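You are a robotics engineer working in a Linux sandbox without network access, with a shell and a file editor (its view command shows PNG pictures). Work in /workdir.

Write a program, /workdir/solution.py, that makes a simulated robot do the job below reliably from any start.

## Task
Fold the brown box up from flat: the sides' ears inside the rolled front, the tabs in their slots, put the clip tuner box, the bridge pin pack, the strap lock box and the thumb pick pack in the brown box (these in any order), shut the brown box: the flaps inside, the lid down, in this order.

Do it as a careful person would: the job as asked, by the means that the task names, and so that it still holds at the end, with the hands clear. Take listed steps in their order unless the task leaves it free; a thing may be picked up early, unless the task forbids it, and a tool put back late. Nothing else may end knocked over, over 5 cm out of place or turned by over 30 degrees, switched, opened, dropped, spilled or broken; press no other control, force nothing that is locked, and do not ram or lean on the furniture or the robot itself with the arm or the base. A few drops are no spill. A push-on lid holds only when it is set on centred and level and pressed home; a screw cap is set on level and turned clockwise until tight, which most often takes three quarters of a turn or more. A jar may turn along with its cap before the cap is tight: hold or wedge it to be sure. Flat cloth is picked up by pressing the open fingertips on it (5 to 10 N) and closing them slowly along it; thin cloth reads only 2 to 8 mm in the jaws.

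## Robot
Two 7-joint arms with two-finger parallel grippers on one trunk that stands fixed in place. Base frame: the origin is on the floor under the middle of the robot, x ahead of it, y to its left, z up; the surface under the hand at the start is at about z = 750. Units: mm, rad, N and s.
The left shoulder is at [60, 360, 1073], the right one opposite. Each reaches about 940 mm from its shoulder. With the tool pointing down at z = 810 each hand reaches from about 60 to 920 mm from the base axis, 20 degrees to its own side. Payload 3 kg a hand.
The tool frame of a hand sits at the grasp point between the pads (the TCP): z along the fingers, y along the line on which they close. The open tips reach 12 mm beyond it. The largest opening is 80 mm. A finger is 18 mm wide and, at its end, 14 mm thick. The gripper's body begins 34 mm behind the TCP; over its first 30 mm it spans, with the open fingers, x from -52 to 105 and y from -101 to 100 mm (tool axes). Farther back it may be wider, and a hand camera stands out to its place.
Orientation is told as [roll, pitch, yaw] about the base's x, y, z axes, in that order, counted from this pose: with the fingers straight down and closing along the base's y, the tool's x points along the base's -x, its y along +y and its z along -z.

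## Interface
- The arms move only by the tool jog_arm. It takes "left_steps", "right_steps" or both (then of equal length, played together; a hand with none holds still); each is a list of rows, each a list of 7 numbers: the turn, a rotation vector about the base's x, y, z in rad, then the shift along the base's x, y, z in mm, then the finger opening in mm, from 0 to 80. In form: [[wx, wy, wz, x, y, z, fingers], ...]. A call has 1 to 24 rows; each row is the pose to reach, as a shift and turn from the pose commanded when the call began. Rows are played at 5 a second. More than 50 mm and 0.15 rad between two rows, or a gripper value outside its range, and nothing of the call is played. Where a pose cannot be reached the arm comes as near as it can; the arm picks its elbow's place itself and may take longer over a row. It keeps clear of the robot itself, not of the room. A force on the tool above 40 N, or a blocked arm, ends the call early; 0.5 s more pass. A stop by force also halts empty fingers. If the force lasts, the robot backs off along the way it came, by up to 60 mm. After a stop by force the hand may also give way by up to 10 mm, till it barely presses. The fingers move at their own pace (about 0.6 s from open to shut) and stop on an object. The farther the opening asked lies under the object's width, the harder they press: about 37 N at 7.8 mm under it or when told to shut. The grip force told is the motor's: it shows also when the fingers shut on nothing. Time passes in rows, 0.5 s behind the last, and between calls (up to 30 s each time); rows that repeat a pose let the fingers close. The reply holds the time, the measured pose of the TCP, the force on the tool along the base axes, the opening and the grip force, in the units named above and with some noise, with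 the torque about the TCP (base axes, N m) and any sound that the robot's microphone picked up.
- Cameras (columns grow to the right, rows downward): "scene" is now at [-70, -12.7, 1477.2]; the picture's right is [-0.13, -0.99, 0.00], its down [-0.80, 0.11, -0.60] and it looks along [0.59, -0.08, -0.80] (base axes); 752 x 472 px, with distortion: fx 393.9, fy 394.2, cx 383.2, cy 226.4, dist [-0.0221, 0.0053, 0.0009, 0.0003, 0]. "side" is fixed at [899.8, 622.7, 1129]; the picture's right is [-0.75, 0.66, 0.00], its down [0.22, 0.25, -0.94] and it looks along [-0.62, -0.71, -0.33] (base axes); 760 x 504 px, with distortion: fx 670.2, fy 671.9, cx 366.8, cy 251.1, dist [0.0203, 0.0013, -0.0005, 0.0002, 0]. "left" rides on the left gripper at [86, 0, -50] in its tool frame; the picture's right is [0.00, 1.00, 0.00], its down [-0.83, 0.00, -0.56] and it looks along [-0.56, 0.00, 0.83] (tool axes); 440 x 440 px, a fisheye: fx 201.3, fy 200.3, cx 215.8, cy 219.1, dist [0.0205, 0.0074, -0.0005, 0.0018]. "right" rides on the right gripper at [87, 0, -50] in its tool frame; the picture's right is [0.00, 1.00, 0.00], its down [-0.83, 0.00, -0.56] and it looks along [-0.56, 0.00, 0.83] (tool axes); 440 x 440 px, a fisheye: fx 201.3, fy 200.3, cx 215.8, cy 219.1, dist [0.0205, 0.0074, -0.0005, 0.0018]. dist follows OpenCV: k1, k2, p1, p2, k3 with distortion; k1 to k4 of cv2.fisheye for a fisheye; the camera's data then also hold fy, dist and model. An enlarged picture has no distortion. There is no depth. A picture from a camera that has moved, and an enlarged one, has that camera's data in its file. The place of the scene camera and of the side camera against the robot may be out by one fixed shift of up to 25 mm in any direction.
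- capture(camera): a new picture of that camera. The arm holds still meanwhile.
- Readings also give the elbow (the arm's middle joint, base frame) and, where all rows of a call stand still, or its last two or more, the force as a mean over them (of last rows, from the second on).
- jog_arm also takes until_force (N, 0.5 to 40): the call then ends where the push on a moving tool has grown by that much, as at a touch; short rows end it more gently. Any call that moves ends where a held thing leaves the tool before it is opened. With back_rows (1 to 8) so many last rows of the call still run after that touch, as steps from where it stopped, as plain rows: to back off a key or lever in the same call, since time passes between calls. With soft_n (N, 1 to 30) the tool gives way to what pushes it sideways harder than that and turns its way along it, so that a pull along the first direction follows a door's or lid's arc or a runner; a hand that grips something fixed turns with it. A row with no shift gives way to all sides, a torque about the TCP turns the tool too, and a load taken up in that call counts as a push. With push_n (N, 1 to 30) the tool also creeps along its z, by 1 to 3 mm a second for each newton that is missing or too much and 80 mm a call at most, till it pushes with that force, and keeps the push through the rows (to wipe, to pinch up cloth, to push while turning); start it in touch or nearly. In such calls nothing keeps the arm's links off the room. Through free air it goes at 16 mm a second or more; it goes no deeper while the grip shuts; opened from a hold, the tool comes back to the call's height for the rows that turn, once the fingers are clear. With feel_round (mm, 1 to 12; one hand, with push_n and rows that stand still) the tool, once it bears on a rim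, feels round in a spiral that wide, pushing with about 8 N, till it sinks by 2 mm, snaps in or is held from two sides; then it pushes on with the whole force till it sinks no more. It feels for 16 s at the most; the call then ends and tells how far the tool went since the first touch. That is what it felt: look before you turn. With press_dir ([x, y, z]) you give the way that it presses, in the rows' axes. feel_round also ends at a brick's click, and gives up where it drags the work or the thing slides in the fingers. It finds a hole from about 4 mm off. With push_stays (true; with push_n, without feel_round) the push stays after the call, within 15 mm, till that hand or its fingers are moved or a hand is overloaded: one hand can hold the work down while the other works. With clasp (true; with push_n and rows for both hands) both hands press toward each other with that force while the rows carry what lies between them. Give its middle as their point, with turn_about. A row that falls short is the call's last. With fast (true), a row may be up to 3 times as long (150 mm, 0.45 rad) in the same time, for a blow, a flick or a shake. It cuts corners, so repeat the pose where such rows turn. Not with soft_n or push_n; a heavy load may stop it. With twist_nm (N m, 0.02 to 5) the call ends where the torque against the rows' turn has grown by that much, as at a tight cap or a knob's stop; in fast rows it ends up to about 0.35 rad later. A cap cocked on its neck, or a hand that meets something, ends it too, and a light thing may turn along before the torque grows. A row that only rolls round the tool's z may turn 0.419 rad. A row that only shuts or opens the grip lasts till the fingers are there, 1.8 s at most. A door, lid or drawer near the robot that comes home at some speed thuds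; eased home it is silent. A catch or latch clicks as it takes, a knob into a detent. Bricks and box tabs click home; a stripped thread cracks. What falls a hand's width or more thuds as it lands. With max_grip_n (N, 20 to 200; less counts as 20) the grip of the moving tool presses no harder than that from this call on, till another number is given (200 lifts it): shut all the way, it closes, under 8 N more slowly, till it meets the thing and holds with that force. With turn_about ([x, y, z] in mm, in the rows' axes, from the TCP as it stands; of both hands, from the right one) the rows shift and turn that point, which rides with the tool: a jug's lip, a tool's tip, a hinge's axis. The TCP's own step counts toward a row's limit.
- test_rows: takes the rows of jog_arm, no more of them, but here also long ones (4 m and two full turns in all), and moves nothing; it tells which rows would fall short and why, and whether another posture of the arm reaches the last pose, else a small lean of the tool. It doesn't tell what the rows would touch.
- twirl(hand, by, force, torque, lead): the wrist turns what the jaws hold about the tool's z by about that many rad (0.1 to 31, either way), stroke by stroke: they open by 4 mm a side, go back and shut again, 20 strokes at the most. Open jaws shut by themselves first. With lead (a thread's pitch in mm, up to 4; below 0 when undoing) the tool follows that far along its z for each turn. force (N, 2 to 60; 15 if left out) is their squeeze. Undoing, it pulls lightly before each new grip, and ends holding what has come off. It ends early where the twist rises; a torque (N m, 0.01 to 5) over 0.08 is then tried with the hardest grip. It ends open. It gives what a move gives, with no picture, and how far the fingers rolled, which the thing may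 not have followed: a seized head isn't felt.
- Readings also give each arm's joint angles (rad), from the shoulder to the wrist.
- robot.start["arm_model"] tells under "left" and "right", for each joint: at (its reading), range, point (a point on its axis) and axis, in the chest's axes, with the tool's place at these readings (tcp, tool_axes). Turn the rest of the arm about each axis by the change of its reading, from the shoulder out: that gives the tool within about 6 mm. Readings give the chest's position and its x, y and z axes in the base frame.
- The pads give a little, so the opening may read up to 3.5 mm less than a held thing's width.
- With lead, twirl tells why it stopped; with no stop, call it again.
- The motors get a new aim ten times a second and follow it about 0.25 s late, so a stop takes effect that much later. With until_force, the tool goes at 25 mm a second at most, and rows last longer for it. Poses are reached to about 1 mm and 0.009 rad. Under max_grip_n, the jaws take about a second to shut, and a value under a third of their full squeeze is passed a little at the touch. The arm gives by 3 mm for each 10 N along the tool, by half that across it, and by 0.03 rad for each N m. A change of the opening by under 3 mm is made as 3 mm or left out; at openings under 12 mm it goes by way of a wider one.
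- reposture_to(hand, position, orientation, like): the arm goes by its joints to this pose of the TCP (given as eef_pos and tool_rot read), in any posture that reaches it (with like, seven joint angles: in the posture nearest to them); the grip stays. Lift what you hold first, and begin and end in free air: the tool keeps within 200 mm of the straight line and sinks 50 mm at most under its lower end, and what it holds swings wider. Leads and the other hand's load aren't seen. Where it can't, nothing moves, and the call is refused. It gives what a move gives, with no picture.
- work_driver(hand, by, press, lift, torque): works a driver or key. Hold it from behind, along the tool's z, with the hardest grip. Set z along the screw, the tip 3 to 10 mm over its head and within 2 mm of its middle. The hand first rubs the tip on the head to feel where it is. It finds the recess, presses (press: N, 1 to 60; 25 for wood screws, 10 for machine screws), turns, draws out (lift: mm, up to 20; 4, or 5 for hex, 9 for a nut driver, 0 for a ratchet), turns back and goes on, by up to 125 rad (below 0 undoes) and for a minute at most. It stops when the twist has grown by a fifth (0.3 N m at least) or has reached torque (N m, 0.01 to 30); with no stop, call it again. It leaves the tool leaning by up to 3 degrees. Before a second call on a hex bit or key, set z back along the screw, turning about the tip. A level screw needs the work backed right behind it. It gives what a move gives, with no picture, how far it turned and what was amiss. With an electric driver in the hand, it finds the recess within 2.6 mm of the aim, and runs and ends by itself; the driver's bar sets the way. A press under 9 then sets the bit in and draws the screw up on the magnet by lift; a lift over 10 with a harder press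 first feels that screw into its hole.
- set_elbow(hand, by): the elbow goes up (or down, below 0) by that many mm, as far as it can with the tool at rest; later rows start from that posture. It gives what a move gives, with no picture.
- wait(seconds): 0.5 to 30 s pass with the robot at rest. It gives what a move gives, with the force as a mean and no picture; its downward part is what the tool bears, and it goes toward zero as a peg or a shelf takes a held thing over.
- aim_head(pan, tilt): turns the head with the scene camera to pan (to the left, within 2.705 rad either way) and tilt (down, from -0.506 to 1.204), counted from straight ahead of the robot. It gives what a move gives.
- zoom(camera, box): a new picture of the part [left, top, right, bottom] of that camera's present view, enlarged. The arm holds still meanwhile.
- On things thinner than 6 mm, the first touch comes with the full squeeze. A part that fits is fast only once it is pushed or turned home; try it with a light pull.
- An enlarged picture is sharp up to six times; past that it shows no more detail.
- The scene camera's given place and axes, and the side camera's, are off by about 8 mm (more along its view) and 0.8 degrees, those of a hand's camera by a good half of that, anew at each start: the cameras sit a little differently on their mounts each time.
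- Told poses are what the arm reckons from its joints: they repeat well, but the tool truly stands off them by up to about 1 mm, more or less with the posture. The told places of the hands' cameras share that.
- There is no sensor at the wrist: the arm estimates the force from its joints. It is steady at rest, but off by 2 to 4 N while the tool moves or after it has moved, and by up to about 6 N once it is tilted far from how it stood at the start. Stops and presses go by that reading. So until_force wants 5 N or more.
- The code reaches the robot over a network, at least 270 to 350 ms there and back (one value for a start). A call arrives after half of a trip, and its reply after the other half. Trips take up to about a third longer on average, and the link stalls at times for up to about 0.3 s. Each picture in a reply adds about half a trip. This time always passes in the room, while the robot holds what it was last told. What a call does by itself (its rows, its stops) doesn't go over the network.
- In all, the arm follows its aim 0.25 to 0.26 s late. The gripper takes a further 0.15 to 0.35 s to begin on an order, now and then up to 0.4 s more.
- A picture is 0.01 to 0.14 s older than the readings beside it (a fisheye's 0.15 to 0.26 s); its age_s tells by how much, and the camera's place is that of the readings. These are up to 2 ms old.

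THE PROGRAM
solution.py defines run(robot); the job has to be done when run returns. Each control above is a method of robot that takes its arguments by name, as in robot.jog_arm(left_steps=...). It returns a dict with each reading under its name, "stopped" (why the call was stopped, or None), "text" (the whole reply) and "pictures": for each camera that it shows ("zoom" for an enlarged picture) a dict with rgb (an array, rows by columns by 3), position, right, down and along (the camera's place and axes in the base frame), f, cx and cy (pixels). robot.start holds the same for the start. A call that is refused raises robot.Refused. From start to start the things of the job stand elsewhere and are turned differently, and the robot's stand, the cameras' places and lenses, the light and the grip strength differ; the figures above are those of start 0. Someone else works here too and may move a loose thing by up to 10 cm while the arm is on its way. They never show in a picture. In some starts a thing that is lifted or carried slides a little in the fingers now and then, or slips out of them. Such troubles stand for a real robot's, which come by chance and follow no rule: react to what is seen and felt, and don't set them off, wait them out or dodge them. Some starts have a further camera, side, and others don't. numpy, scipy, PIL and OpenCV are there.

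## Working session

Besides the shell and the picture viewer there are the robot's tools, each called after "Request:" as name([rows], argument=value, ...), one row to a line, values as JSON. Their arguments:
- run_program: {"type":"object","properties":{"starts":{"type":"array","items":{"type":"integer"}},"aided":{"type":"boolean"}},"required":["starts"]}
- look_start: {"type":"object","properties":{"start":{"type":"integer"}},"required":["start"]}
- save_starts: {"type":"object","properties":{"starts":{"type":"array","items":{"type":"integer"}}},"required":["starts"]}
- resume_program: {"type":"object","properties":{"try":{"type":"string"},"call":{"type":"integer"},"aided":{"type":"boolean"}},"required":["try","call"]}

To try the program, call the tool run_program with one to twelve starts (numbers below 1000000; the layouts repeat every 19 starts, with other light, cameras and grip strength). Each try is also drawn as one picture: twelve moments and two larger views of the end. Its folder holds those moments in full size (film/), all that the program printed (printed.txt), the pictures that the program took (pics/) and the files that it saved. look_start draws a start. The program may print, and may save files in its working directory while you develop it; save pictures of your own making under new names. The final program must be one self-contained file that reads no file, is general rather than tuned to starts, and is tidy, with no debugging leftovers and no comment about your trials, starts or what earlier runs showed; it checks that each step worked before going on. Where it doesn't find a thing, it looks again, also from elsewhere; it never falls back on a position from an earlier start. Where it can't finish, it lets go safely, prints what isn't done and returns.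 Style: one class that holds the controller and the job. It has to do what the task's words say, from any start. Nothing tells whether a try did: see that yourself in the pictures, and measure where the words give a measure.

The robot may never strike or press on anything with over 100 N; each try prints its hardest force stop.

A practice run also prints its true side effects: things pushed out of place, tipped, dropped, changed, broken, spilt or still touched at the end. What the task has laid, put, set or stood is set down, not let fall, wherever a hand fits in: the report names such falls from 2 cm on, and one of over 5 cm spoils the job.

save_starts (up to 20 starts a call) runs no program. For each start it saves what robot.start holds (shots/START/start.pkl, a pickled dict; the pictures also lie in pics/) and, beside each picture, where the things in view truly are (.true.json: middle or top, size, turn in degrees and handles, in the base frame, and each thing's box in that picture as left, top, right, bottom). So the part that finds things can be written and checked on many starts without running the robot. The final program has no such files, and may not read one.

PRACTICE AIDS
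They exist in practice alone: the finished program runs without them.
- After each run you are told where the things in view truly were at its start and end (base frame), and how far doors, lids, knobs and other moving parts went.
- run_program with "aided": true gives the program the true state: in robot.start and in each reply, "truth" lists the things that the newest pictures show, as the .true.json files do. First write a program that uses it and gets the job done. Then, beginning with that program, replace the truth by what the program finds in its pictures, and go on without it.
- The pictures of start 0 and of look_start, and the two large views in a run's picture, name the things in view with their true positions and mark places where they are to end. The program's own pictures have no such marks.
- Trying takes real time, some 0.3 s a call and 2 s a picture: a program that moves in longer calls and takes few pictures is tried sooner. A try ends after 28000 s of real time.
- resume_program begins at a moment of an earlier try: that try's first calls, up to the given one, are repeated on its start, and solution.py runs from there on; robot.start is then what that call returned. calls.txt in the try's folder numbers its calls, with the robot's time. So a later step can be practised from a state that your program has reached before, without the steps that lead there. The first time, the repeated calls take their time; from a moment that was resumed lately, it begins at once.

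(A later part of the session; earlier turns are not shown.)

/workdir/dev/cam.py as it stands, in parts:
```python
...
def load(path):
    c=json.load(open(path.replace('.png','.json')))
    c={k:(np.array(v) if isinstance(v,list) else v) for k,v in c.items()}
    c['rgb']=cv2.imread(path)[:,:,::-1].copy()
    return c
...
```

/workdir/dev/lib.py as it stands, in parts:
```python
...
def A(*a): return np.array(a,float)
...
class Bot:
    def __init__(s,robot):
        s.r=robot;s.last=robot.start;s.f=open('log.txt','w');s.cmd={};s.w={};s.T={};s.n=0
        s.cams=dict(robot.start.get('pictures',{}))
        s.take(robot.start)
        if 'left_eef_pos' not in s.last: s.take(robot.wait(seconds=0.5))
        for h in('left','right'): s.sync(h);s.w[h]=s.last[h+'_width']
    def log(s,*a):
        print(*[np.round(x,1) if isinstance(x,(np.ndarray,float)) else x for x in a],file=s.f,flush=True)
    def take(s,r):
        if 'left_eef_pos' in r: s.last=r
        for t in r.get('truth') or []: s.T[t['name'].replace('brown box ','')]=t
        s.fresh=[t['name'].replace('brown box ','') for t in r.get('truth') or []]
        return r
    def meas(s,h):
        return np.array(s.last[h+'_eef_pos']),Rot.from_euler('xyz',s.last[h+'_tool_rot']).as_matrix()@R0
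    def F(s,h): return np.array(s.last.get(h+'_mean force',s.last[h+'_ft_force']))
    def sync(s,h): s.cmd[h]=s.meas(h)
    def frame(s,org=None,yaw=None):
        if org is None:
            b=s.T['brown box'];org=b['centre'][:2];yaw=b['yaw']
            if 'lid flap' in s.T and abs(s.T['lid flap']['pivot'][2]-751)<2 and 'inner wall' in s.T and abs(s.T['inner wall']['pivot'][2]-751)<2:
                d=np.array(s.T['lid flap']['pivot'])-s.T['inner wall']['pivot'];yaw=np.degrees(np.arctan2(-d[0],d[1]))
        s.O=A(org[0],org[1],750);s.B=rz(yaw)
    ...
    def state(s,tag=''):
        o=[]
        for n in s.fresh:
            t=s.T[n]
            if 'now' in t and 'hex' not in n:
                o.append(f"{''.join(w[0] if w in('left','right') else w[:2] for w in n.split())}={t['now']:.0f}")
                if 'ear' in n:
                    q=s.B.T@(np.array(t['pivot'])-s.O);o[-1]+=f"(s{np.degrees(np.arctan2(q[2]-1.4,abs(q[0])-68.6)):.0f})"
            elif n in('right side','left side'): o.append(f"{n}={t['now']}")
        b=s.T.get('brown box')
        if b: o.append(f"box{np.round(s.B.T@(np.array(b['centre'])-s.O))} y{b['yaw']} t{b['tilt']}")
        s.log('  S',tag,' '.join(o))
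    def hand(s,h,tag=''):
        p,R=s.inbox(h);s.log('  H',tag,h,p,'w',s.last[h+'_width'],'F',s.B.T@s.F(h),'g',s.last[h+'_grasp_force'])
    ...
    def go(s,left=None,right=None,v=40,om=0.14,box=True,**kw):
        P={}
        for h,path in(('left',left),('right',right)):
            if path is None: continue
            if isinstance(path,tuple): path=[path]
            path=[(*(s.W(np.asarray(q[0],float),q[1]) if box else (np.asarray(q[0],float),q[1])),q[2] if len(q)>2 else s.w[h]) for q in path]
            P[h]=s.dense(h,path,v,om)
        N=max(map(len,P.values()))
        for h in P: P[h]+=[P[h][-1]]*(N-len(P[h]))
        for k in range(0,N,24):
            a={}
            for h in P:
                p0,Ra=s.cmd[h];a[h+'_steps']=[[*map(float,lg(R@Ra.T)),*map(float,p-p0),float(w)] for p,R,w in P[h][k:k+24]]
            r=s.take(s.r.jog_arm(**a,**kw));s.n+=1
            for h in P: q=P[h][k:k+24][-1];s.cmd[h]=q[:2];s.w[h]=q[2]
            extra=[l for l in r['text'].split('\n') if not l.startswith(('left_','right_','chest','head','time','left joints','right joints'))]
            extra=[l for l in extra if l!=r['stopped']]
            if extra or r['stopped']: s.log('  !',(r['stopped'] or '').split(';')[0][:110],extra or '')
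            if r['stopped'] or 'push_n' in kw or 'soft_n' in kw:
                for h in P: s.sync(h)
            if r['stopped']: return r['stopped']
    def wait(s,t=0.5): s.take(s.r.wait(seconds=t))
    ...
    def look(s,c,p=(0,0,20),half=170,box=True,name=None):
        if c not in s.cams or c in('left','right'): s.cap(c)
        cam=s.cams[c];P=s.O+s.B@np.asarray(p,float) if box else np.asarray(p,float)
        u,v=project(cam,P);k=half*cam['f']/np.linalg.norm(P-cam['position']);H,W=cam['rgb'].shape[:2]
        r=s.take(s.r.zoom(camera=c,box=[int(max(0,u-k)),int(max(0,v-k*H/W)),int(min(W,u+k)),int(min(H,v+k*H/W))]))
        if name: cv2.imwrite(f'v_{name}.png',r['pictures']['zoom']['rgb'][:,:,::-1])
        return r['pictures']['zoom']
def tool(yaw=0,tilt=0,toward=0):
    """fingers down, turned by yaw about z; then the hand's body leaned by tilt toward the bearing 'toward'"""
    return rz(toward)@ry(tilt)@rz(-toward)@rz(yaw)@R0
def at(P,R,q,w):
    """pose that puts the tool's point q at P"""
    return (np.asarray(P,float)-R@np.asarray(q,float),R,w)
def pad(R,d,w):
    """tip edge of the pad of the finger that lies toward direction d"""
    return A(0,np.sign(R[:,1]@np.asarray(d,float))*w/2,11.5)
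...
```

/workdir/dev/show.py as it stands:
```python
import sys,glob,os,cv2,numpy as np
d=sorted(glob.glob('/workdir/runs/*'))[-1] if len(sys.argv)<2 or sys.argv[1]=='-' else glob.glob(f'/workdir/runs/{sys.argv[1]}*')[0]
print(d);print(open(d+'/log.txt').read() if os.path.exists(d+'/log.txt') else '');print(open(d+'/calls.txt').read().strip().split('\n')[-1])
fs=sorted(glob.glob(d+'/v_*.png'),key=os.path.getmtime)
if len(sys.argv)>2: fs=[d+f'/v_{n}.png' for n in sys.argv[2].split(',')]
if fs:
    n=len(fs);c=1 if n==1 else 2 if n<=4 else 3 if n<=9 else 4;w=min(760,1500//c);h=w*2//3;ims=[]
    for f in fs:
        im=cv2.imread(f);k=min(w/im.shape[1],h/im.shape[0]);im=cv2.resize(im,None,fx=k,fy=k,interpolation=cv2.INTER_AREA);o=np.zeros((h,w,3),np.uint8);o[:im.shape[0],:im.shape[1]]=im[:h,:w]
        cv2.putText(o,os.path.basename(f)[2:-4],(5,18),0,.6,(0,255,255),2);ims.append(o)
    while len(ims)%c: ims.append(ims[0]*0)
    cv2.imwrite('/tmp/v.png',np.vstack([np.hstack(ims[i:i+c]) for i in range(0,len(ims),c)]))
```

View /workdir/start0/pics/000_scene.png

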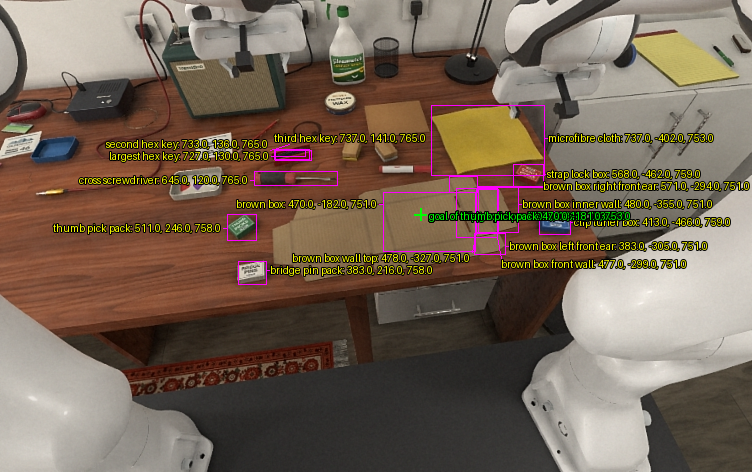

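```bash
cd /workdir; cat shots/0/pics/000_scene.true.json | head -150; ls shots/0/pics
```

```text
{"time_s": 0.0, "things": [{"name": "brown box", "centre": [470.0, -182.0, 751.0], "size": [138.0, 183.0, 3.0], "yaw": 3.0, "tilt": 0, "foot_top_z": [750.0, 753.0], "box": [383, 192, 475, 251]}, {"name": "clip tuner box", "centre": [413.0, -466.0, 759.0], "size": [62.0, 45.0, 18.0], "yaw": -106.0, "tilt": 0, "foot_top_z": [750.0, 768.0], "box": [539, 211, 570, 234]}, {"name": "brown box inside", "top": [470.0, -181.0, 753.0], "size": [111.0, 146.0], "yaw": 3.0}, {"name": "bridge pin pack", "centre": [383.0, 216.0, 758.0], "size": [55.0, 36.0, 16.0], "yaw": -86.0, "tilt": 0, "foot_top_z": [750.0, 766.0], "box": [238, 261, 266, 284]}, {"name": "strap lock box", "centre": [568.0, -462.0, 759.0], "size": [56.0, 42.0, 18.0], "yaw": 48.0, "tilt": 0, "foot_top_z": [750.0, 768.0], "box": [513, 164, 543, 187]}, {"name": "thumb pick pack", "centre": [511.0, 246.0, 758.0], "size": [50.0, 40.0, 17.0], "yaw": -52.0, "tilt": 0, "foot_top_z": [750.0, 767.0], "box": [227, 214, 256, 240]}, {"name": "brown box inner wall", "centre": [480.0, -355.0, 751.0], "handles": [[481.0, -372.0, 751.0]], "moves": "turns", "axis": [-1.0, -0.06, 0.0], "pivot": [479.0, -330.0, 751.0], "now": 0.0, "shut_open": [90.0, 0.0], "box": [478, 187, 518, 232]}, {"name": "brown box wall top", "centre": [478.0, -327.0, 751.0], "moves": "turns", "axis": [-1.0, -0.06, 0.0], "pivot": [478.0, -324.0, 751.0], "now": -0.0, "shut_open": [90.0, 0.0], "box": [476, 189, 498, 232]}, {"name": "brown box right front ear", "centre": [571.0, -294.0, 751.0], "handles": [[568.0, -317.0, 751.0]], "moves": "turns", "axis": [-1.0, -0.06, 0.0], "pivot": [570.0, -265.0, 751.0], "now": -0.0, "shut_open": [90.0, 0.0], "box": [449, 176, 477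, 192]}, {"name": "brown box front wall", "centre": [477.0, -299.0, 751.0], "moves": "turns", "axis": [-1.0, -0.06, 0.0], "pivot": [475.0, -274.0, 751.0], "now": -0.0, "shut_open": [90.0, 0.0], "box": [456, 188, 497, 237]}, {"name": "cross screwdriver", "centre": [645.0, 120.0, 765.0], "size": [204.0, 34.0, 31.0], "yaw": -97.0, "tilt": 0, "foot_top_z": [750.0, 781.0], "handles": [[652.0, 176.0, 765.0]], "box": [254, 171, 337, 185]}, {"name": "brown box left front ear", "centre": [383.0, -305.0, 751.0], "handles": [[394.0, -327.0, 751.0]], "moves": "turns", "axis": [-1.0, -0.06, 0.0], "pivot": [381.0, -276.0, 751.0], "now": -0.0, "shut_open": [90.0, 0.0], "box": [474, 233, 505, 254]}, {"name": "largest hex key", "centre": [727.0, 130.0, 765.0], "handles": [[736.0, 86.0, 765.0]], "moves": "turns", "axis": [-0.98, -0.21, 0.0], "pivot": [718.0, 168.0, 765.0], "now": -0.0, "shut_open": [0.0, 180.0], "box": [275, 150, 311, 160]}, {"name": "microfibre cloth", "centre": [737.0, -402.0, 753.0], "corners": [[864.0, -509.0, 753.0], [843.0, -271.0, 753.0], [602.0, -290.0, 753.0], [623.0, -528.0, 754.0]], "top_z": 755.0, "own_corners": [[602.0, -290.0, 753.0], [623.0, -528.0, 754.0], [864.0, -509.0, 753.0], [843.0, -271.0, 753.0]], "lies_open": 1.0, "box": [431, 105, 544, 175]}, {"name": "second hex key", "centre": [733.0, 136.0, 765.0], "handles": [[742.0, 93.0, 765.0]], "moves": "turns", "axis": [-0.98, -0.21, 0.0], "pivot": [725.0, 170.0, 765.0], "now": -0.0, "shut_open": [0.0, 180.0], "box": [274, 149, 309, 159]}, {"name": "third hex key", "centre": [737.0, 141.0, 765.0], "handles": [[746.0, 101.0, 765.0]], "moves": "turns", "axis": [-0.98, -0.21, 0.0], "pivot": [731.0, 171.0, 765.0], "now": -0.0, "shut_open": [0.0, 180.0], "box": [274, 149, 305, 156]}]}000_left.json
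000_left.png
000_left.true.json
000_right.json
000_right.png
000_right.true.json
000_scene.json
000_scene.png
000_scene.true.json
000_side.json
000_side.png
000_side.true.json
```

```bash
cd /workdir; cat dev/cam.py; ls runs/002_start0 runs/002_start0/pics runs/003_start0 runs/003_start0/pics| head -80; ls /tmp/*.png
```

```text
import numpy as np, cv2, json
def load(path):
    c=json.load(open(path.replace('.png','.json')))
    c={k:(np.array(v) if isinstance(v,list) else v) for k,v in c.items()}
    c['rgb']=cv2.imread(path)[:,:,::-1].copy()
    return c
def project(c,P):
    d=np.asarray(P,float)-c['position']
    x,y,z=d@c['right'],d@c['down'],d@c['along']
    m=c.get('model')
    if m=='fisheye':
        r=np.hypot(x,y)+1e-9;t=np.arctan2(r,z);k=c['dist'];t2=t*t
        s=t*(1+t2*(k[0]+t2*(k[1]+t2*(k[2]+t2*k[3]))))/r
        u,v=x*s,y*s
    else:
        u,v=x/z,y/z
        if m=='radial':
            k1,k2,p1,p2,k3=c['dist'];r2=u*u+v*v;s=1+r2*(k1+r2*(k2+r2*k3))
            u,v=u*s+2*p1*u*v+p2*(r2+2*u*u),v*s+p1*(r2+2*v*v)+2*p2*u*v
    return np.stack([c['cx']+c['f']*u,c['cy']+c.get('fy',c['f'])*v],-1)
def rect(c,org,yaw,xr,yr,z,res):
    # image rows: box x descending, columns: box y descending (as seen from robot)
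    xs=np.arange(xr[1],xr[0],-res);ys=np.arange(yr[1],yr[0],-res)
    X,Y=np.meshgrid(xs,ys,indexing='ij');cs,sn=np.cos(yaw),np.sin(yaw)
    P=np.stack([org[0]+cs*X-sn*Y,org[1]+sn*X+cs*Y,0*X+z],-1)
    uv=project(c,P).astype(np.float32)
    return cv2.remap(c['rgb'],uv[...,0],uv[...,1],cv2.INTER_CUBIC)
runs/002_start0:
calls.txt
film
film.png
pics
printed.txt
solution.py

runs/002_start0/pics:
000_left.json
000_left.png
000_right.json
000_right.png
000_scene.json
000_scene.png
000_side.json
000_side.png
001_zoom.json
001_zoom.png
002_zoom.json
002_zoom.png
004_right.json
004_right.png
005_zoom.json
005_zoom.png
008_zoom.json
008_zoom.png
009_zoom.json
009_zoom.png

runs/003_start0:
calls.txt
film
film.png
log.txt
pics
printed.txt
solution.py
v_a1.png
v_a2.png
v_b1.png
v_b2.png

runs/003_start0/pics:
000_left.json
000_left.png
000_right.json
000_right.png
000_scene.json
000_scene.png
000_side.json
000_side.png
003_zoom.json
003_zoom.png
004_zoom.json
004_zoom.png
008_zoom.json
008_zoom.png
009_zoom.json
009_zoom.png
/tmp/g.png
/tmp/m0.png
/tmp/m1.png
/tmp/m2.png
/tmp/m3.png
/tmp/m4.png
/tmp/r001.png
/tmp/r002.png
/tmp/v.png
```

View /tmp/r001.png

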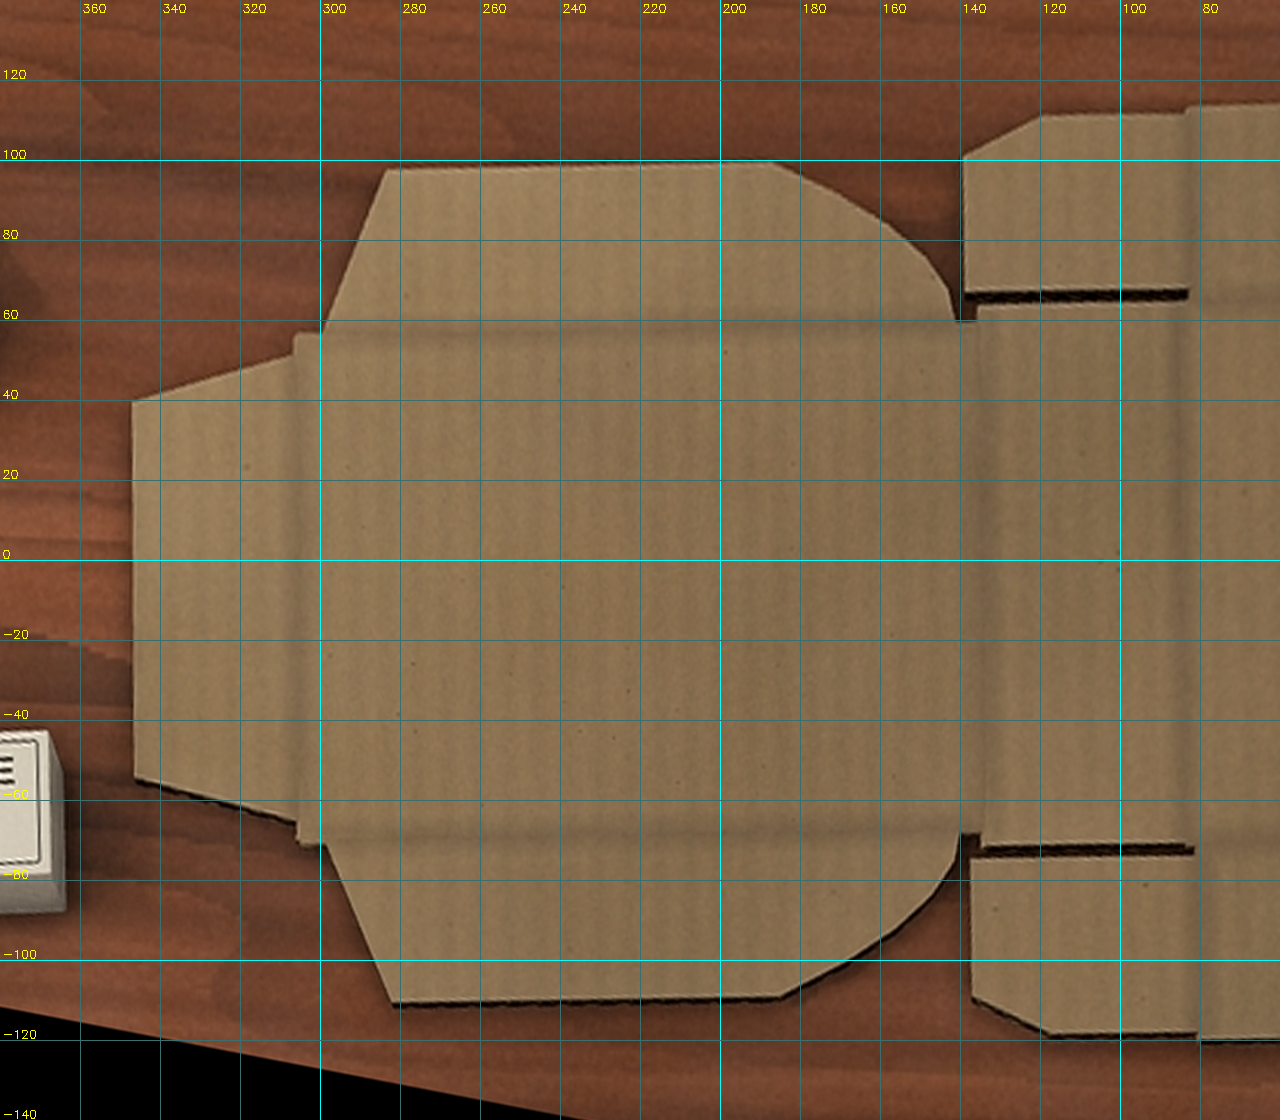

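View /workdir/runs/002_start0/pics/005_zoom.png

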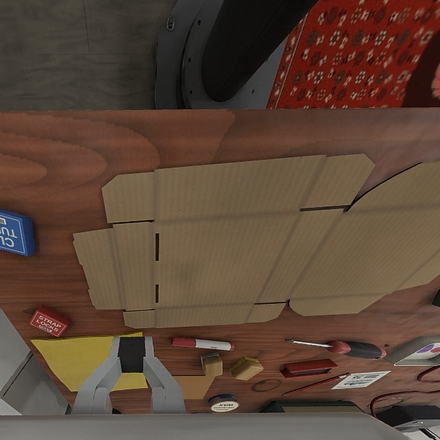

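```bash
cd /workdir/dev; python3 - <<'E'
s=open('lib.py').read()
s=s.replace("import numpy as np, cv2, json","import numpy as np, cv2, json, pickle, glob")
s=s.replace("""        for h in('left','right'): s.sync(h);s.w[h]=s.last[h+'_width']
""","""        for h in('left','right'): s.sync(h);s.w[h]=s.last[h+'_width']
        s.hist={}
        if s.last['time_s']>0.6:
            key=(s.last['time_s'],*s.last['left_eef_pos'],*s.last['right_eef_pos'])
            for f in sorted(glob.glob('/workdir/runs/*/cmd.pkl'))[::-1]:
                H=pickle.load(open(f,'rb'));k=[k for k in H if np.abs(np.subtract(k,key)).max()<.6]
                if k: s.cmd,s.w,s.O,s.B,T,s.cams=H[k[-1]];s.T={**T,**s.T};s.log('resumed',f[-22:],k[-1][0]);break
            else: s.log('NO STATE')
    def mark(s,tag):
        s.wait(0.5);l=s.last;s.log('MARK',tag,'t',l['time_s'])
        cams={c:{**v,'rgb':np.zeros(v['rgb'].shape[:2]+(0,))} for c,v in s.cams.items() if c in('side','scene')}
        s.hist[(l['time_s'],*l['left_eef_pos'],*l['right_eef_pos'])]=(dict(s.cmd),dict(s.w),s.O,s.B,dict(s.T),cams);pickle.dump(s.hist,open('cmd.pkl','wb'))
""")
s=s.replace("""elif n in('right side','left side'): o.append(f"{n}={t['now']}")""","")
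s+='''
def finger_pts(w,depth,which=(1,-1)):
    """corners of the fingers up to that depth from the tips (tool frame)"""
    P=[]
    for s_ in which:
        for d in np.linspace(0,depth,4):
            t=15.3+max(0,d-8)*10.7/38
            for x in(-8.8,8.8):
                P+=[(x,s_*w/2,12-d),(x,s_*(w/2+t),12-d)]
    return np.array(P)
'''
open('lib.py','w').write(s)
s=open('show.py').read()
s=s.replace("print(open(d+'/calls.txt').read().strip().split('\\n')[-1])","C=open(d+'/calls.txt').read().strip().split('\\n');print(C[-1]);print([l for l in C if 'wait' in l][-14:])")
open('show.py','w').write(s)
E
head -5 /workdir/runs/013_start0/calls.txt
cat > steps.py <<'E'
def pin_lid(b,y=218):
    RL=tool(-90,14,90)
    b.pin=lambda z:at((0,y,z),RL,(0,0,12),80)
def side(b,g,rep=None):
    R=tool(90,2.5,0 if g>0 else 180);q=pad(R,(g,0,0),80)
    def E(x,z,y=117,w=80): return at((g*x,y,z),R,pad(R,(g,0,0),w),w)
    b.go(right=[E(124,25)]);b.go(right=[E(123,6),E(122,0),E(116,0),E(112.5,0),E(112.5,0)],v=8)
    if rep: rep('bite')
    path=[E(112.5,3),E(112,7),E(111,12),E(109,18),E(106,24),E(102,30),E(98,35),E(94,39)]
    if rep:
        for i in(0,2,4,6): b.go(right=path[i:i+2],v=8);rep('lift')
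    else: b.go(right=path,v=8)
    b.go(right=[E(106,34),E(122,25),E(124,8,90),E(122,3,68)],v=20)
    if rep: rep('free')
    def P(a,x,z,w=80): t=np.radians(a);return E(68.6+49.4*np.cos(t)+1.4*np.sin(t)+x,1.4+49.4*np.sin(t)+z,68,w)
    b.go(right=[P(15,0,-11)]+[P(a,-3,-11) for a in(20,30,42,55,70)]+[P(85,-1,-11)],v=12)
    if rep: rep('85')
    def Q(a,w,r=40,n=1.4): t=np.radians(a);return E(68.6+r*np.cos(t)+n*np.sin(t),1.4+r*np.sin(t)-n*np.cos(t),68,w)
    b.go(right=[Q(a,80-(a-90)*.5) for a in(100,115,130,145,158)]+[Q(170,40),Q(170,40),Q(170,40)],v=14)
    if rep: rep('170')
    b.go(right=[Q(a,40) for a in(150,125,100,80)]+[E(80,65,68,40)],v=25)
def ear(b,g,f,rep=None,top=163):
    """g: side (+1 far), f: end (+1 back)"""
    R=tool(90);pts=finger_pts(0,26)@R.T
    def P(a,z=22,off=0,r=38):
        t=np.radians(a);u=A(-g*np.sin(t),f*np.cos(t),0);n=A(g*np.cos(t),f*np.sin(t),0)
        c=A(g*68.6,f*88.2,z+12)+r*u+n*(1.4+off-(pts@n).min());return (c,R,0)
    b.go(right=[P(0,62,10)]);b.go(right=[P(0,22,10)],v=25)
    b.go(right=[P(a) for a in list(np.arange(0,top,20))+[top,top,top]],v=16)
    if rep: rep('ear')
    b.go(right=[P(top-25),P(top-50,35),P(top-60,62)],v=25)
E
cat > e3.py <<'E'
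def run(robot):
    b=Bot(robot);b.frame((470,-182),3.4);pin_lid(b)
    def rep(t): b.state(t);b.hand('right')
    b.go(left=b.pin(25),right=((80,100,60),tool(90),80))
    b.go(left=[b.pin(6),b.pin(-6)],v=8);b.hand('left')
    b.look('side',(20,60,20),170)
    b.mark('pinned')
    side(b,1,rep);rep('done');b.look('side',(0,60,20),170,name='s1')
    side(b,-1,rep);rep('done');b.look('side',(0,40,20),170,name='s2')
    b.mark('sides')
E
cat > mk.sh <<'E'
#!/bin/bash
cat /workdir/dev/lib.py /workdir/dev/steps.py /workdir/dev/$1 > /workdir/solution.py
E
./mk.sh e3.py
```

```text
1 3.2 s jog_arm
2 5.1 s jog_arm
3 5.4 s zoom
4 7.4 s jog_arm
5 9.1 s jog_arm
```

Request:
run_program(starts=[0], aided=true)

```text
start 0: the program ran to its end; ended at 44 s after 27 calls; force stops 1, the hardest at 40 N; side effects: order box lid is still touched; picture: runs/014_start0/film.png
truly, at the start (base frame, mm): brown box middle [470.0, -182.0, 751.0], turned 3.0 degrees; clip tuner box middle [413.0, -466.0, 759.0], turned -106.0 degrees; brown box inside top [470.0, -181.0, 753.0], turned 3.0 degrees; bridge pin pack middle [383.0, 216.0, 758.0], turned -86.0 degrees; strap lock box middle [568.0, -462.0, 759.0], turned 48.0 degrees; thumb pick pack middle [511.0, 246.0, 758.0], turned -52.0 degrees; brown box inner wall middle [480.0, -355.0, 751.0], turned to 0.0 degrees (shut 90.0, open 0.0); brown box wall top middle [478.0, -327.0, 751.0], turned to -0.0 degrees (shut 90.0, open 0.0); brown box right front ear middle [571.0, -294.0, 751.0], turned to -0.0 degrees (shut 90.0, open 0.0); brown box front wall middle [477.0, -299.0, 751.0], turned to -0.0 degrees (shut 90.0, open 0.0); cross screwdriver middle [645.0, 120.0, 765.0], turned -97.0 degrees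; brown box left front ear middle [383.0, -305.0, 751.0], turned to -0.0 degrees (shut 90.0, open 0.0); largest hex key middle [727.0, 130.0, 765.0], turned to -0.0 degrees (shut 0.0, open 180.0); microfibre cloth middle [737.0, -402.0, 753.0], its own corners [[602.0, -290.0, 753.0], [623.0, -528.0, 754.0], [864.0, -509.0, 753.0], [843.0, -271.0, 753.0]], 100% lying open; second hex key middle [733.0, 136.0, 765.0], turned to -0.0 degrees (shut 0.0, open 180.0); third hex key middle [737.0, 141.0, 765.0], turned to -0.0 degrees (shut 0.0, open 180.0)
truly, at the end (base frame, mm): brown box middle [475.0, -182.0, 752.0], turned 4.0 degrees; clip tuner box middle [413.0, -466.0, 759.0], turned -106.0 degrees; brown box inside top [474.0, -181.0, 753.0], turned 4.0 degrees; bridge pin pack middle [383.0, 216.0, 758.0], turned -86.0 degrees; strap lock box middle [568.0, -462.0, 759.0], turned 48.0 degrees; thumb pick pack middle [511.0, 246.0, 758.0], turned -52.0 degrees; brown box lid middle [458.0, 45.0, 751.0], turned to 0.3 degrees (shut 90.0, open 0.0); brown box right lid wing middle [542.0, 55.0, 752.0], turned to 0.1 degrees (shut 90.0, open 0.0); brown box left lid wing middle [374.0, 43.0, 752.0], turned to 0.2 degrees (shut 90.0, open 0.0); brown box left back ear middle [373.0, -73.0, 753.0], turned to 3.0 degrees (shut 90.0, open 0.0); brown box back wall middle [466.0, -66.0, 752.0], turned to -0.3 degrees (shut 90.0, open 0.0); brown box left side middle [381.0, -189.0, 752.0], turned to -0.2 degrees (shut 90.0, open 0.0); brown box lid flap middle [451.0, 152.0, 752.0], turned to 0.1 degrees (shut 90.0, open 0.0); brown box right back ear middle [560.0, -60.0, 753.0], turned to 2.9 degrees (shut 90.0, open 0.0); brown box right side middle [568.0, -176.0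, 752.0], turned to 0.2 degrees (shut 90.0, open 0.0); brown box left front ear middle [389.0, -306.0, 752.0], turned to 0.1 degrees (shut 90.0, open 0.0)
truly, parts that move: brown box inner wall turns from 90 (shut) to 0 (open) degrees: 0 at the start, 0 to 0 on the way, 0 at the end; brown box wall top turns from 90 (shut) to 0 (open) degrees: -0 at the start, -0 to -0 on the way, -0 at the end; brown box right front ear turns from 90 (shut) to 0 (open) degrees: -0 at the start, -0 to -0 on the way, -0 at the end; brown box front wall turns from 90 (shut) to 0 (open) degrees: -0 at the start, -0 to -0 on the way, 0 at the end; brown box left front ear turns from 90 (shut) to 0 (open) degrees: -0 at the start, -0 to 0.1 on the way, 0.1 at the end; largest hex key turns from 0 (shut) to 180 (open) degrees: -0 at the start, -0 to -0 on the way, -0 at the end; second hex key turns from 0 (shut) to 180 (open) degrees: -0 at the start, -0 to -0 on the way, -0 at the end; third hex key turns from 0 (shut) to 180 (open) degrees: -0 at the start, -0 to -0 on the way, -0 at the end
```

```bash
cd /workdir/dev; python3 show.py
```

```text
/workdir/runs/014_start0
  H  left [ -0.3 220.7  16.8] w 80.0 F [-5.4  4.1 28.8] g 0.0
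MARK pinned t 6.9
  S bite li=0 rbaea=0(s1) bawa=-0 lliwi=0 rliwi=0 lifl=0 rsi=0 lbaea=0(s1) box[-1. -1.  2.] y3.0 t0
  H  right [ 76.9 116.9  15. ] w 80.0 F [10.4 -0.9  0.8] g 0.1
  S lift li=1 rbaea=5(s6) bawa=-1 lliwi=0 rliwi=0 lifl=0 rsi=5 lbaea=0(s1) box[-1. -1.  2.] y3.0 t0
  H  right [ 76.4 116.7  21.8] w 80.0 F [ 9.2 -1.2 -0.6] g 0.5
  S lift li=1 rbaea=14(s13) bawa=-0 lliwi=0 rliwi=0 lifl=0 rsi=11 lbaea=0(s1) box[-2. -1.  3.] y3.0 t0
  H  right [ 73.1 115.8  32.7] w 80.0 F [10.4 -1.8 -0.6] g 0.1
  S lift li=0 rbaea=2(s1) bawa=-0 lliwi=0 rliwi=0 lifl=0 rsi=0 lbaea=1(s1) box[-2. -1.  2.] y3.0 t0
  H  right [ 61.6 116.9  43.2] w 80.0 F [ 0.3 -0.3  0.4] g 0.0
  S lift li=0 rbaea=2(s1) bawa=-0 lliwi=0 rliwi=0 lifl=0 rsi=0 lbaea=1(s1) lsi=0 box[-2. -1.  2.] y3.0 t0
  H  right [ 54.1 117.5  52.5] w 80.0 F [ 1.1  0.  -1.4] g 0.1
  S free li=0 rbaea=2(s1) rsi=0 lliwi=0 rliwi=0 bawa=-0 lifl=0 lbaea=1(s1) box[-2. -1.  2.] y3.0 t0
  H  right [82.2 68.4 16.9] w 80.0 F [0.6 1.  1.3] g 0.0
  S 85 li=0 bawa=-0 lliwi=0 rliwi=0 rbaea=2(s1) rsi=0 lifl=0 lbaea=1(s1) lsi=0 box[-2. -1.  2.] y3.0 t0
  H  right [33.7 68.4 53.3] w 80.0 F [ 1.1 -0.8 -0.1] g 0.1
  S 170 li=0 bawa=-0 lliwi=0 rliwi=0 rbaea=2(s1) rsi=0 lifl=0 lbaea=1(s1) lsi=0 box[-2. -1.  2.] y3.0 t0
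  H  right [ 9.9 68.  22.1] w 40.0 F [-0.4 -0.5  1.4] g 0.0
  S done li=0 lliwi=0 rliwi=0 rbaea=2(s1) bawa=-0 rsi=0 lifl=0 lbaea=1(s1) lsi=0 box[-2. -1.  2.] y3.0 t0
  H  right [60.5 67.9 77.8] w 40.0 F [-0.6 -0.6 -0.4] g 0.0
  S bite li=0 lbaea=1(s1) bawa=-0 lliwi=0 rliwi=0 lifl=0 lsi=0 rbaea=2(s1) rsi=0 box[-1. -1.  2.] y3.0 t0
  H  right [-77.  117.4  14. ] w 80.0 F [-10.4  -1.7   7.1] g 0.4
  S lift li=1 lbaea=5(s4) bawa=-1 lliwi=0 rliwi=0 lifl=0 lsi=3 rbaea=2(s1) rsi=0 box[ 2. -1.  2.] y3.0 t0
  H  right [-75.  117.   19.3] w 80.0 F [-6.1 -0.9 -1.2] g 0.0
  S lift li=2 lbaea=15(s13) bawa=-3 lliwi=0 rliwi=0 lifl=0 lsi=9 rbaea=2(s3) rsi=0 box[ 3. -1.  3.] y4.0 t0
  H  right [-72.9 116.4  30.1] w 80.0 F [-7.3 -0.7 -2.2] g 0.4
  ! stopped in row 2 (left hand): the force on the tool passed its limit at 40 N (the readings are from after the  ['stops so far: 1, the hardest at 40 N']
  S lift li=0 lbaea=3(s2) bawa=-0 rliwi=0 lliwi=0 lifl=0 lsi=-0 rbaea=3(s1) rsi=0 box[ 5. -1.  2.] y4.0 t0
  H  right [-67.4 116.9  38.3] w 80.0 F [ 0.5 -0.   0.7] g 0.2
  !  ['stops so far: 1, the hardest at 40 N']
  S lift li=0 lbaea=3(s2) bawa=-0 rliwi=0 lliwi=0 lifl=0 lsi=-0 rbaea=3(s1) rsi=0 box[ 5. -1.  2.] y4.0 t0
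  H  right [-55.2 117.4  52.6] w 80.0 F [-0.9 -0.6 -0.4] g 0.0
  !  ['stops so far: 1, the hardest at 40 N']
  S free li=0 lbaea=3(s2) lsi=-0 rliwi=0 lliwi=0 bawa=-0 lifl=0 rbaea=3(s1) lfrea=0(s2) rsi=0 box[ 5. -0.  2.] y4.0 t0
  H  right [-83.2  68.1  16.7] w 80.0 F [1.1 1.2 0.4] g 0.0
  !  ['stops so far: 1, the hardest at 40 N']
  S 85 li=0 bawa=-0 rliwi=0 lliwi=0 lbaea=3(s2) lsi=-0 lifl=0 rbaea=3(s1) rsi=0 frwa=0 box[ 4. -0.  2.] y4.0 t0
  H  right [-34.2  68.3  53.1] w 80.0 F [-1.6 -0.4  0.4] g 0.2
  !  ['stops so far: 1, the hardest at 40 N']
  S 170 li=0 bawa=-0 rliwi=0 lliwi=0 lbaea=3(s2) lsi=-0 lifl=0 rbaea=3(s1) rsi=0 box[ 4. -0.  2.] y4.0 t0
  H  right [-10.6  68.4  22.1] w 40.0 F [ 0.8 -0.2  1.2] g 0.1
  !  ['stops so far: 1, the hardest at 40 N']
  S done li=0 rliwi=0 lliwi=0 lbaea=3(s2) bawa=-0 lsi=-0 lifl=0 rbaea=3(s1) rsi=0 lfrea=0(s2) box[ 5. -0.  2.] y4.0 t0
  H  right [-60.8  68.4  77.9] w 40.0 F [ 0.4 -0.  -0.5] g 0.1
MARK sides t 44.1

27 44.1 s wait
['4 6.9 s wait', '27 44.1 s wait']
```

```bash
cd /workdir/dev; python3 - <<'E'
s=open('lib.py').read()
s=s.replace("extra=[l for l in extra if l!=r['stopped']]","extra=[l for l in extra if l!=r['stopped'] and not l.startswith('stops so far')]")
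s+='''
def both(b,tag):
    b.state(tag);b.hand('left');b.hand('right')
def mv(b,left=None,right=None):
    return b.go(left=left,right=right,v=90,om=0.4,fast=True)
'''
open('lib.py','w').write(s)
E
cat >> steps.py <<'E'
FAR={1:'left',-1:'right'}
def along_y(g,lean): return tool(-180 if g>0 else 0,lean,0 if g>0 else 180)
def along_x(g,lean): return tool(-90 if g>0 else 90,lean,0 if g>0 else 180)
def rollup(b,g,hx,ex,yp,yl,rep=None,top=36,bite=7.5,w=80):
    """pin panel g, lift the opposite edge"""
    P,L=FAR[g],FAR[-g];RP=along_y(g,7);RL=along_x(-g,2.5)
    pin=lambda z:at((g*(hx+15),yp,z),RP,(0,0,12),w)
    def E(x,z): return at((-g*x,yl,z),RL,pad(RL,(-g,0,0),80),80)
    mv(b,**{P:[pin(45)],L:[E(ex+7,45)]})
    b.go(**{P:[pin(20),pin(8),pin(2),pin(-3)],L:[E(ex+7,20),E(ex+6,7),E(ex+6,1),E(ex+5,-1)]},v=15)
    b.go(**{L:[E(ex,-1),E(ex-bite,-1),E(ex-bite,-1)]},v=5)
    if rep: rep('bite')
    r=ex+hx-bite
    def C(a,dr=0): t=np.radians(a);return E((r+dr)*np.cos(t)-hx,(r+dr)*np.sin(t))
    angs=[1,2.5,5,9,14,20,26,32,top]
    if rep:
        for k in(angs[:4],angs[4:]): b.go(**{L:[C(a) for a in k]},v=25);rep('lift')
    else: b.go(**{L:[C(a) for a in angs+[top]]},v=25)
    b.go(**{L:[C(a) for a in(30,24,18)]+[C(14,6),C(12,18),C(22,25)]},v=30)
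    if rep: rep('down')
    b.go(**{P:[pin(10),pin(45)]},v=30)
def squeeze(b,hx,d,y,rep=None,rest=13,top=168,w=80):
    def pose(g,x,z,lean):
        R=along_y(g,lean);return at((g*x,y+g*18,z),R,(-8.8,0,12),w)
    def both_(L): return {FAR[g]:[pose(g,*q) for q in L] for g in(1,-1)}
    def P(a,dx,dz,lean): t=np.radians(a);return (hx+d*np.cos(t)+1.4*np.sin(t)+dx,1.4+d*np.sin(t)+dz,lean)
    def Q(a,r,n=1.4,lean=14): t=np.radians(a);return (hx+r*np.cos(t)+n*np.sin(t),1.4+r*np.sin(t)-n*np.cos(t),lean)
    mv(b,**both_([(hx+d+8,45,6)]))
    b.go(**both_([(hx+d+7,15,6),(hx+d+6,3,6),(hx+d+2,3,6)]),v=15)
    L=[P(22,-2,-13,6),P(32,-2,-15,8),P(45,-2,-17,10),P(60,-2,-18,12),P(75,-2,-18,14),P(90,-2,-18,14)]
    if rep:
        for k in(L[:2],L[2:]): b.go(**both_(k),v=8);rep('sq')
    else: b.go(**both_(L),v=8)
    r=d*.68
    b.go(**both_([Q(a,r) for a in(105,120,135,150,160,top,top,top)]),v=10)
    if rep: rep('top')
    b.go(**both_([Q(a,r) for a in(150,125,100,80)]+[(hx+15,75,10)]),v=25)
E
cat > e4.py <<'E'
def run(robot):
    b=Bot(robot);b.frame((470,-182),3.4)
    def rep(t): both(b,t)
    b.go(left=((100,32,120),along_y(1,7),80),right=((-90,-10,120),along_x(-1,2.5),80))
    b.look('side',(0,0,20),170)
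    b.mark('above')
    rollup(b,1,68.6,118,32,-10,rep);rep('done');b.look('side',(0,0,20),170,name='s1')
    rollup(b,-1,68.6,118,0,42,rep);rep('done');b.look('side',(0,0,20),170,name='s2')
    b.mark('set')
    squeeze(b,68.6,49.4,10,rep);rep('done');b.look('side',(0,0,20),170,name='s3')
    b.mark('sides')
E
./mk.sh e4.py
```

```text
(no output)
```

Request:
run_program(starts=[0], aided=true)

```text
start 0: the program ran to its end; ended at 47 s after 28 calls; force stops 1, the hardest at 40 N; side effects: none; picture: runs/015_start0/film.png
truly, at the start (base frame, mm): brown box middle [470.0, -182.0, 751.0], turned 3.0 degrees; clip tuner box middle [413.0, -466.0, 759.0], turned -106.0 degrees; brown box inside top [470.0, -181.0, 753.0], turned 3.0 degrees; bridge pin pack middle [383.0, 216.0, 758.0], turned -86.0 degrees; strap lock box middle [568.0, -462.0, 759.0], turned 48.0 degrees; thumb pick pack middle [511.0, 246.0, 758.0], turned -52.0 degrees; brown box inner wall middle [480.0, -355.0, 751.0], turned to 0.0 degrees (shut 90.0, open 0.0); brown box wall top middle [478.0, -327.0, 751.0], turned to -0.0 degrees (shut 90.0, open 0.0); brown box right front ear middle [571.0, -294.0, 751.0], turned to -0.0 degrees (shut 90.0, open 0.0); brown box front wall middle [477.0, -299.0, 751.0], turned to -0.0 degrees (shut 90.0, open 0.0); cross screwdriver middle [645.0, 120.0, 765.0], turned -97.0 degrees; brown box left front ear middle [383.0, -305.0, 751.0], turned to -0.0 degrees (shut 90.0, open 0.0); largest hex key middle [727.0, 130.0, 765.0], turned to -0.0 degrees (shut 0.0, open 180.0); microfibre cloth middle [737.0, -402.0, 753.0], its own corners [[602.0, -290.0, 753.0], [623.0, -528.0, 754.0], [864.0, -509.0, 753.0], [843.0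, -271.0, 753.0]], 100% lying open; second hex key middle [733.0, 136.0, 765.0], turned to -0.0 degrees (shut 0.0, open 180.0); third hex key middle [737.0, 141.0, 765.0], turned to -0.0 degrees (shut 0.0, open 180.0)
truly, at the end (base frame, mm): brown box middle [473.0, -184.0, 752.0], turned 4.0 degrees; clip tuner box middle [413.0, -466.0, 759.0], turned -106.0 degrees; brown box inside top [473.0, -182.0, 753.0], turned 4.0 degrees; bridge pin pack middle [383.0, 216.0, 758.0], turned -86.0 degrees; strap lock box middle [568.0, -462.0, 759.0], turned 48.0 degrees; thumb pick pack middle [511.0, 246.0, 758.0], turned -52.0 degrees; brown box left side middle [380.0, -190.0, 752.0], turned to -0.0 degrees (shut 90.0, open 0.0); brown box right side middle [567.0, -177.0, 752.0], turned to 0.0 degrees (shut 90.0, open 0.0); marker pen middle [635.0, -160.0, 759.0], turned -99.0 degrees; brown box right back ear middle [560.0, -61.0, 752.0], turned to 0.2 degrees (shut 90.0, open 0.0); brown box left front ear middle [387.0, -307.0, 752.0], turned to 0.1 degrees (shut 90.0, open 0.0); brown box left back ear middle [372.0, -74.0, 752.0], turned to 0.5 degrees (shut 90.0, open 0.0); brown box back wall middle [466.0, -67.0, 752.0], turned to 0.0 degrees (shut 90.0, open 0.0); felt oiling block middle [712.0, -120.0, 763.0], turned 18.0 degrees; brown box front wall middle [481.0, -300.0, 752.0], turned to 0.0 degrees (shut 90.0, open 0.0); brown box right front ear middle [575.0, -295.0, 752.0], turned to 0.0 degrees (shut 90.0, open 0.0)
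truly, parts that move: brown box inner wall turns from 90 (shut) to 0 (open) degrees: 0 at the start, 0 to 0 on the way, -0 at the end; brown box wall top turns from 90 (shut) to 0 (open) degrees: -0 at the start, -0 to -0 on the way, -0 at the end; brown box right front ear turns from 90 (shut) to 0 (open) degrees: -0 at the start, -0 to -0 on the way, 0 at the end; brown box front wall turns from 90 (shut) to 0 (open) degrees: -0 at the start, -0 to 0.1 on the way, 0 at the end; brown box left front ear turns from 90 (shut) to 0 (open) degrees: -0 at the start, -0 to 0.1 on the way, 0.1 at the end; largest hex key turns from 0 (shut) to 180 (open) degrees: -0 at the start, -0 to -0 on the way, -0 at the end; second hex key turns from 0 (shut) to 180 (open) degrees: -0 at the start, -0 to -0 on the way, -0 at the end; third hex key turns from 0 (shut) to 180 (open) degrees: -0 at the start, -0 to -0 on the way, -0 at the end
```

```bash
cd /workdir/dev; python3 show.py
```

```text
/workdir/runs/015_start0
MARK above t 7.3
  S bite lsi=0 rsi=-0 rbaea=0(s-1) lfrea=0(s2) bawa=0 lbaea=0(s1) frwa=-0 rfrea=0(s-1) box[ 3. -1.  1.] y4.0 t0
  H  left [87.9 31.5 16.2] w 80.0 F [ 4.6 -0.4 12.2] g 0.0
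  H  right [-75.5  -9.8  14. ] w 80.0 F [-14.8  -0.6  11.7] g 0.3
  S lift lsi=2 rsi=7 rbaea=0(s-1) lfrea=0(s49) bawa=2 lbaea=0(s47) frwa=0 rfrea=0(s1) box[ 5. -1. 10.] y4.0 t7
  H  left [89.2 31.9 16. ] w 80.0 F [ 5.9  0.4 12.5] g 0.0
  H  right [-72.  -10.4  39.8] w 80.0 F [-10.   -2.2  -0.5] g 0.2
  !  ['right hand out of reach, approached as far as the arm can: row 2 (row 2: the arm would meet the other arm; short by 18.0 mm and 0.0 rad)']
  S lift lsi=4 rsi=12 rbaea=0(s-1) lfrea=0(s66) bawa=4 lbaea=0(s63) frwa=0 rfrea=0(s1) box[ 7. -1. 16.] y4.0 t12
  H  left [89.3 31.9 16. ] w 80.0 F [ 6.1 -0.4 12. ] g 0.0
  H  right [-68.9 -10.5  56.1] w 80.0 F [-10.7  -2.7   0.5] g 0.3
  ! stopped in row 4 (right hand): the force on the tool passed its limit at 40 N (the readings are from after the 
  S down lsi=0 rsi=-0 rbaea=0(s-1) lfrea=0(s2) bawa=0 lbaea=-0(s1) frwa=0 rfrea=0(s-1) box[ 3. -2.  1.] y4.0 t0
  H  left [88.2 31.6 16.3] w 80.0 F [ 0.9 -0.9  1.5] g 0.0
  H  right [-87.5  -9.8  14.3] w 80.0 F [0.4 0.3 1. ] g 0.1
  S done lsi=0 rsi=-0 rbaea=0(s-1) lfrea=0(s2) lbaea=-0(s1) bawa=-0 frwa=0 rfrea=0(s-1) box[ 3. -2.  1.] y4.0 t0
  H  left [88.9 31.9 63.8] w 80.0 F [ 1.8 -2.6 -1.3] g 0.1
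  H  right [-87.4  -9.9  14.4] w 80.0 F [-0.1  0.4  2.1] g 0.1
  S bite lsi=-0 rsi=0 rbaea=0(s1) bawa=0 lbaea=0(s-1) lfrea=0(s-1) frwa=0 rfrea=0(s1) box[ 3. -1.  1.] y4.0 t0
  H  left [74.4 41.5 19.9] w 80.0 F [ 2.  -1.7  0.8] g 0.1
  H  right [-85.3   0.9  15.7] w 80.0 F [-3.6 -1.5 21.9] g 0.1
  S lift lsi=-0 rsi=0 rbaea=0(s1) bawa=0 lbaea=0(s-1) lfrea=0(s-1) frwa=0 rfrea=0(s1) wato=-0 box[ 3. -1.  1.] y4.0 t0
  H  left [72.5 41.5 48.6] w 80.0 F [ 2.4 -3.4  0.4] g 0.1
  H  right [-85.3   0.9  15.7] w 80.0 F [-3.5 -1.7 21.3] g 0.0
  S lift lsi=-0 lbaea=0(s-1) lfrea=0(s-1) rsi=0 bawa=0 frwa=0 rbaea=0(s1) wato=-0 inwa=-0 box[ 3. -1.  1.] y4.0 t0
  H  left [ 40.3  41.9 125.2] w 80.0 F [ 1.8 -0.8 -0.1] g 0.1
  H  right [-85.2   0.9  15.7] w 80.0 F [-2.8 -2.  20.9] g 0.1
  S down lsi=-0 rsi=0 lbaea=0(s-1) rbaea=0(s1) lfrea=0(s-1) bawa=0 frwa=0 wato=-0 box[ 3. -1.  1.] y4.0 t0
  H  left [84.  41.5 97.1] w 80.0 F [ 2.5 -1.9  0. ] g 0.1
  H  right [-85.2   0.9  15.7] w 80.0 F [-3.8 -2.  22.6] g 0.1
  S done lsi=-0 rsi=0 rbaea=0(s1) lbaea=0(s1) lfrea=0(s2) bawa=0 frwa=0 wato=-0 box[ 3. -2.  2.] y4.0 t0
  H  left [84.9 41.4 96.9] w 80.0 F [ 2.3 -1.4  0. ] g 0.1
  H  right [-85.    0.3  57. ] w 80.0 F [-0.  -0.1 -0.7] g 0.1
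MARK set t 32.5
  S sq lsi=-0 rsi=0 rbaea=0(s1) lfrea=0(s2) lbaea=0(s1) rfrea=0(s1) bawa=0 frwa=0 box[ 3. -2.  2.] y4.0 t0
  H  left [122.8  27.3  30.4] w 80.0 F [ 0.2 -0.9 -0.1] g 0.1
  H  right [-119.8   -7.2   23.8] w 80.0 F [ 0.4 -0.2 -0.5] g 0.0
  S sq lsi=-0 rsi=0 rbaea=0(s1) lfrea=0(s2) bawa=0 lbaea=0(s1) frwa=0 rfrea=0(s1) box[ 3. -2.  2.] y4.0 t0
  H  left [82.8 27.3 49.5] w 80.0 F [ 2.5 -0.5  0.5] g 0.0
  H  right [-79.3  -7.5  42.6] w 80.0 F [-0.9  0.4 -0.4] g 0.1
  S top lsi=-0 rsi=0 rbaea=0(s1) bawa=0 lfrea=0(s2) frwa=0 lbaea=0(s1) wato=-0 rfrea=0(s1) box[ 3. -2.  2.] y4.0 t0
  H  left [51.  27.1 26.6] w 80.0 F [ 2.1 -1.3  0.4] g 0.1
  H  right [-47.6  -7.5  19.6] w 80.0 F [-0.9 -1.   1. ] g 0.0
  S done lsi=-0 rsi=0 rbaea=0(s1) lfrea=0(s2) lbaea=0(s1) bawa=0 frwa=0 rfrea=0(s1) box[ 3. -2.  2.] y4.0 t0
  H  left [98.2 27.7 92.2] w 80.0 F [ 2.  -1.6  1. ] g 0.1
  H  right [-93.8  -7.7  85.4] w 80.0 F [-0.4 -1.6 -1.8] g 0.0
MARK sides t 46.5

28 46.5 s wait
['3 7.3 s wait', '20 32.5 s wait', '28 46.5 s wait']
```

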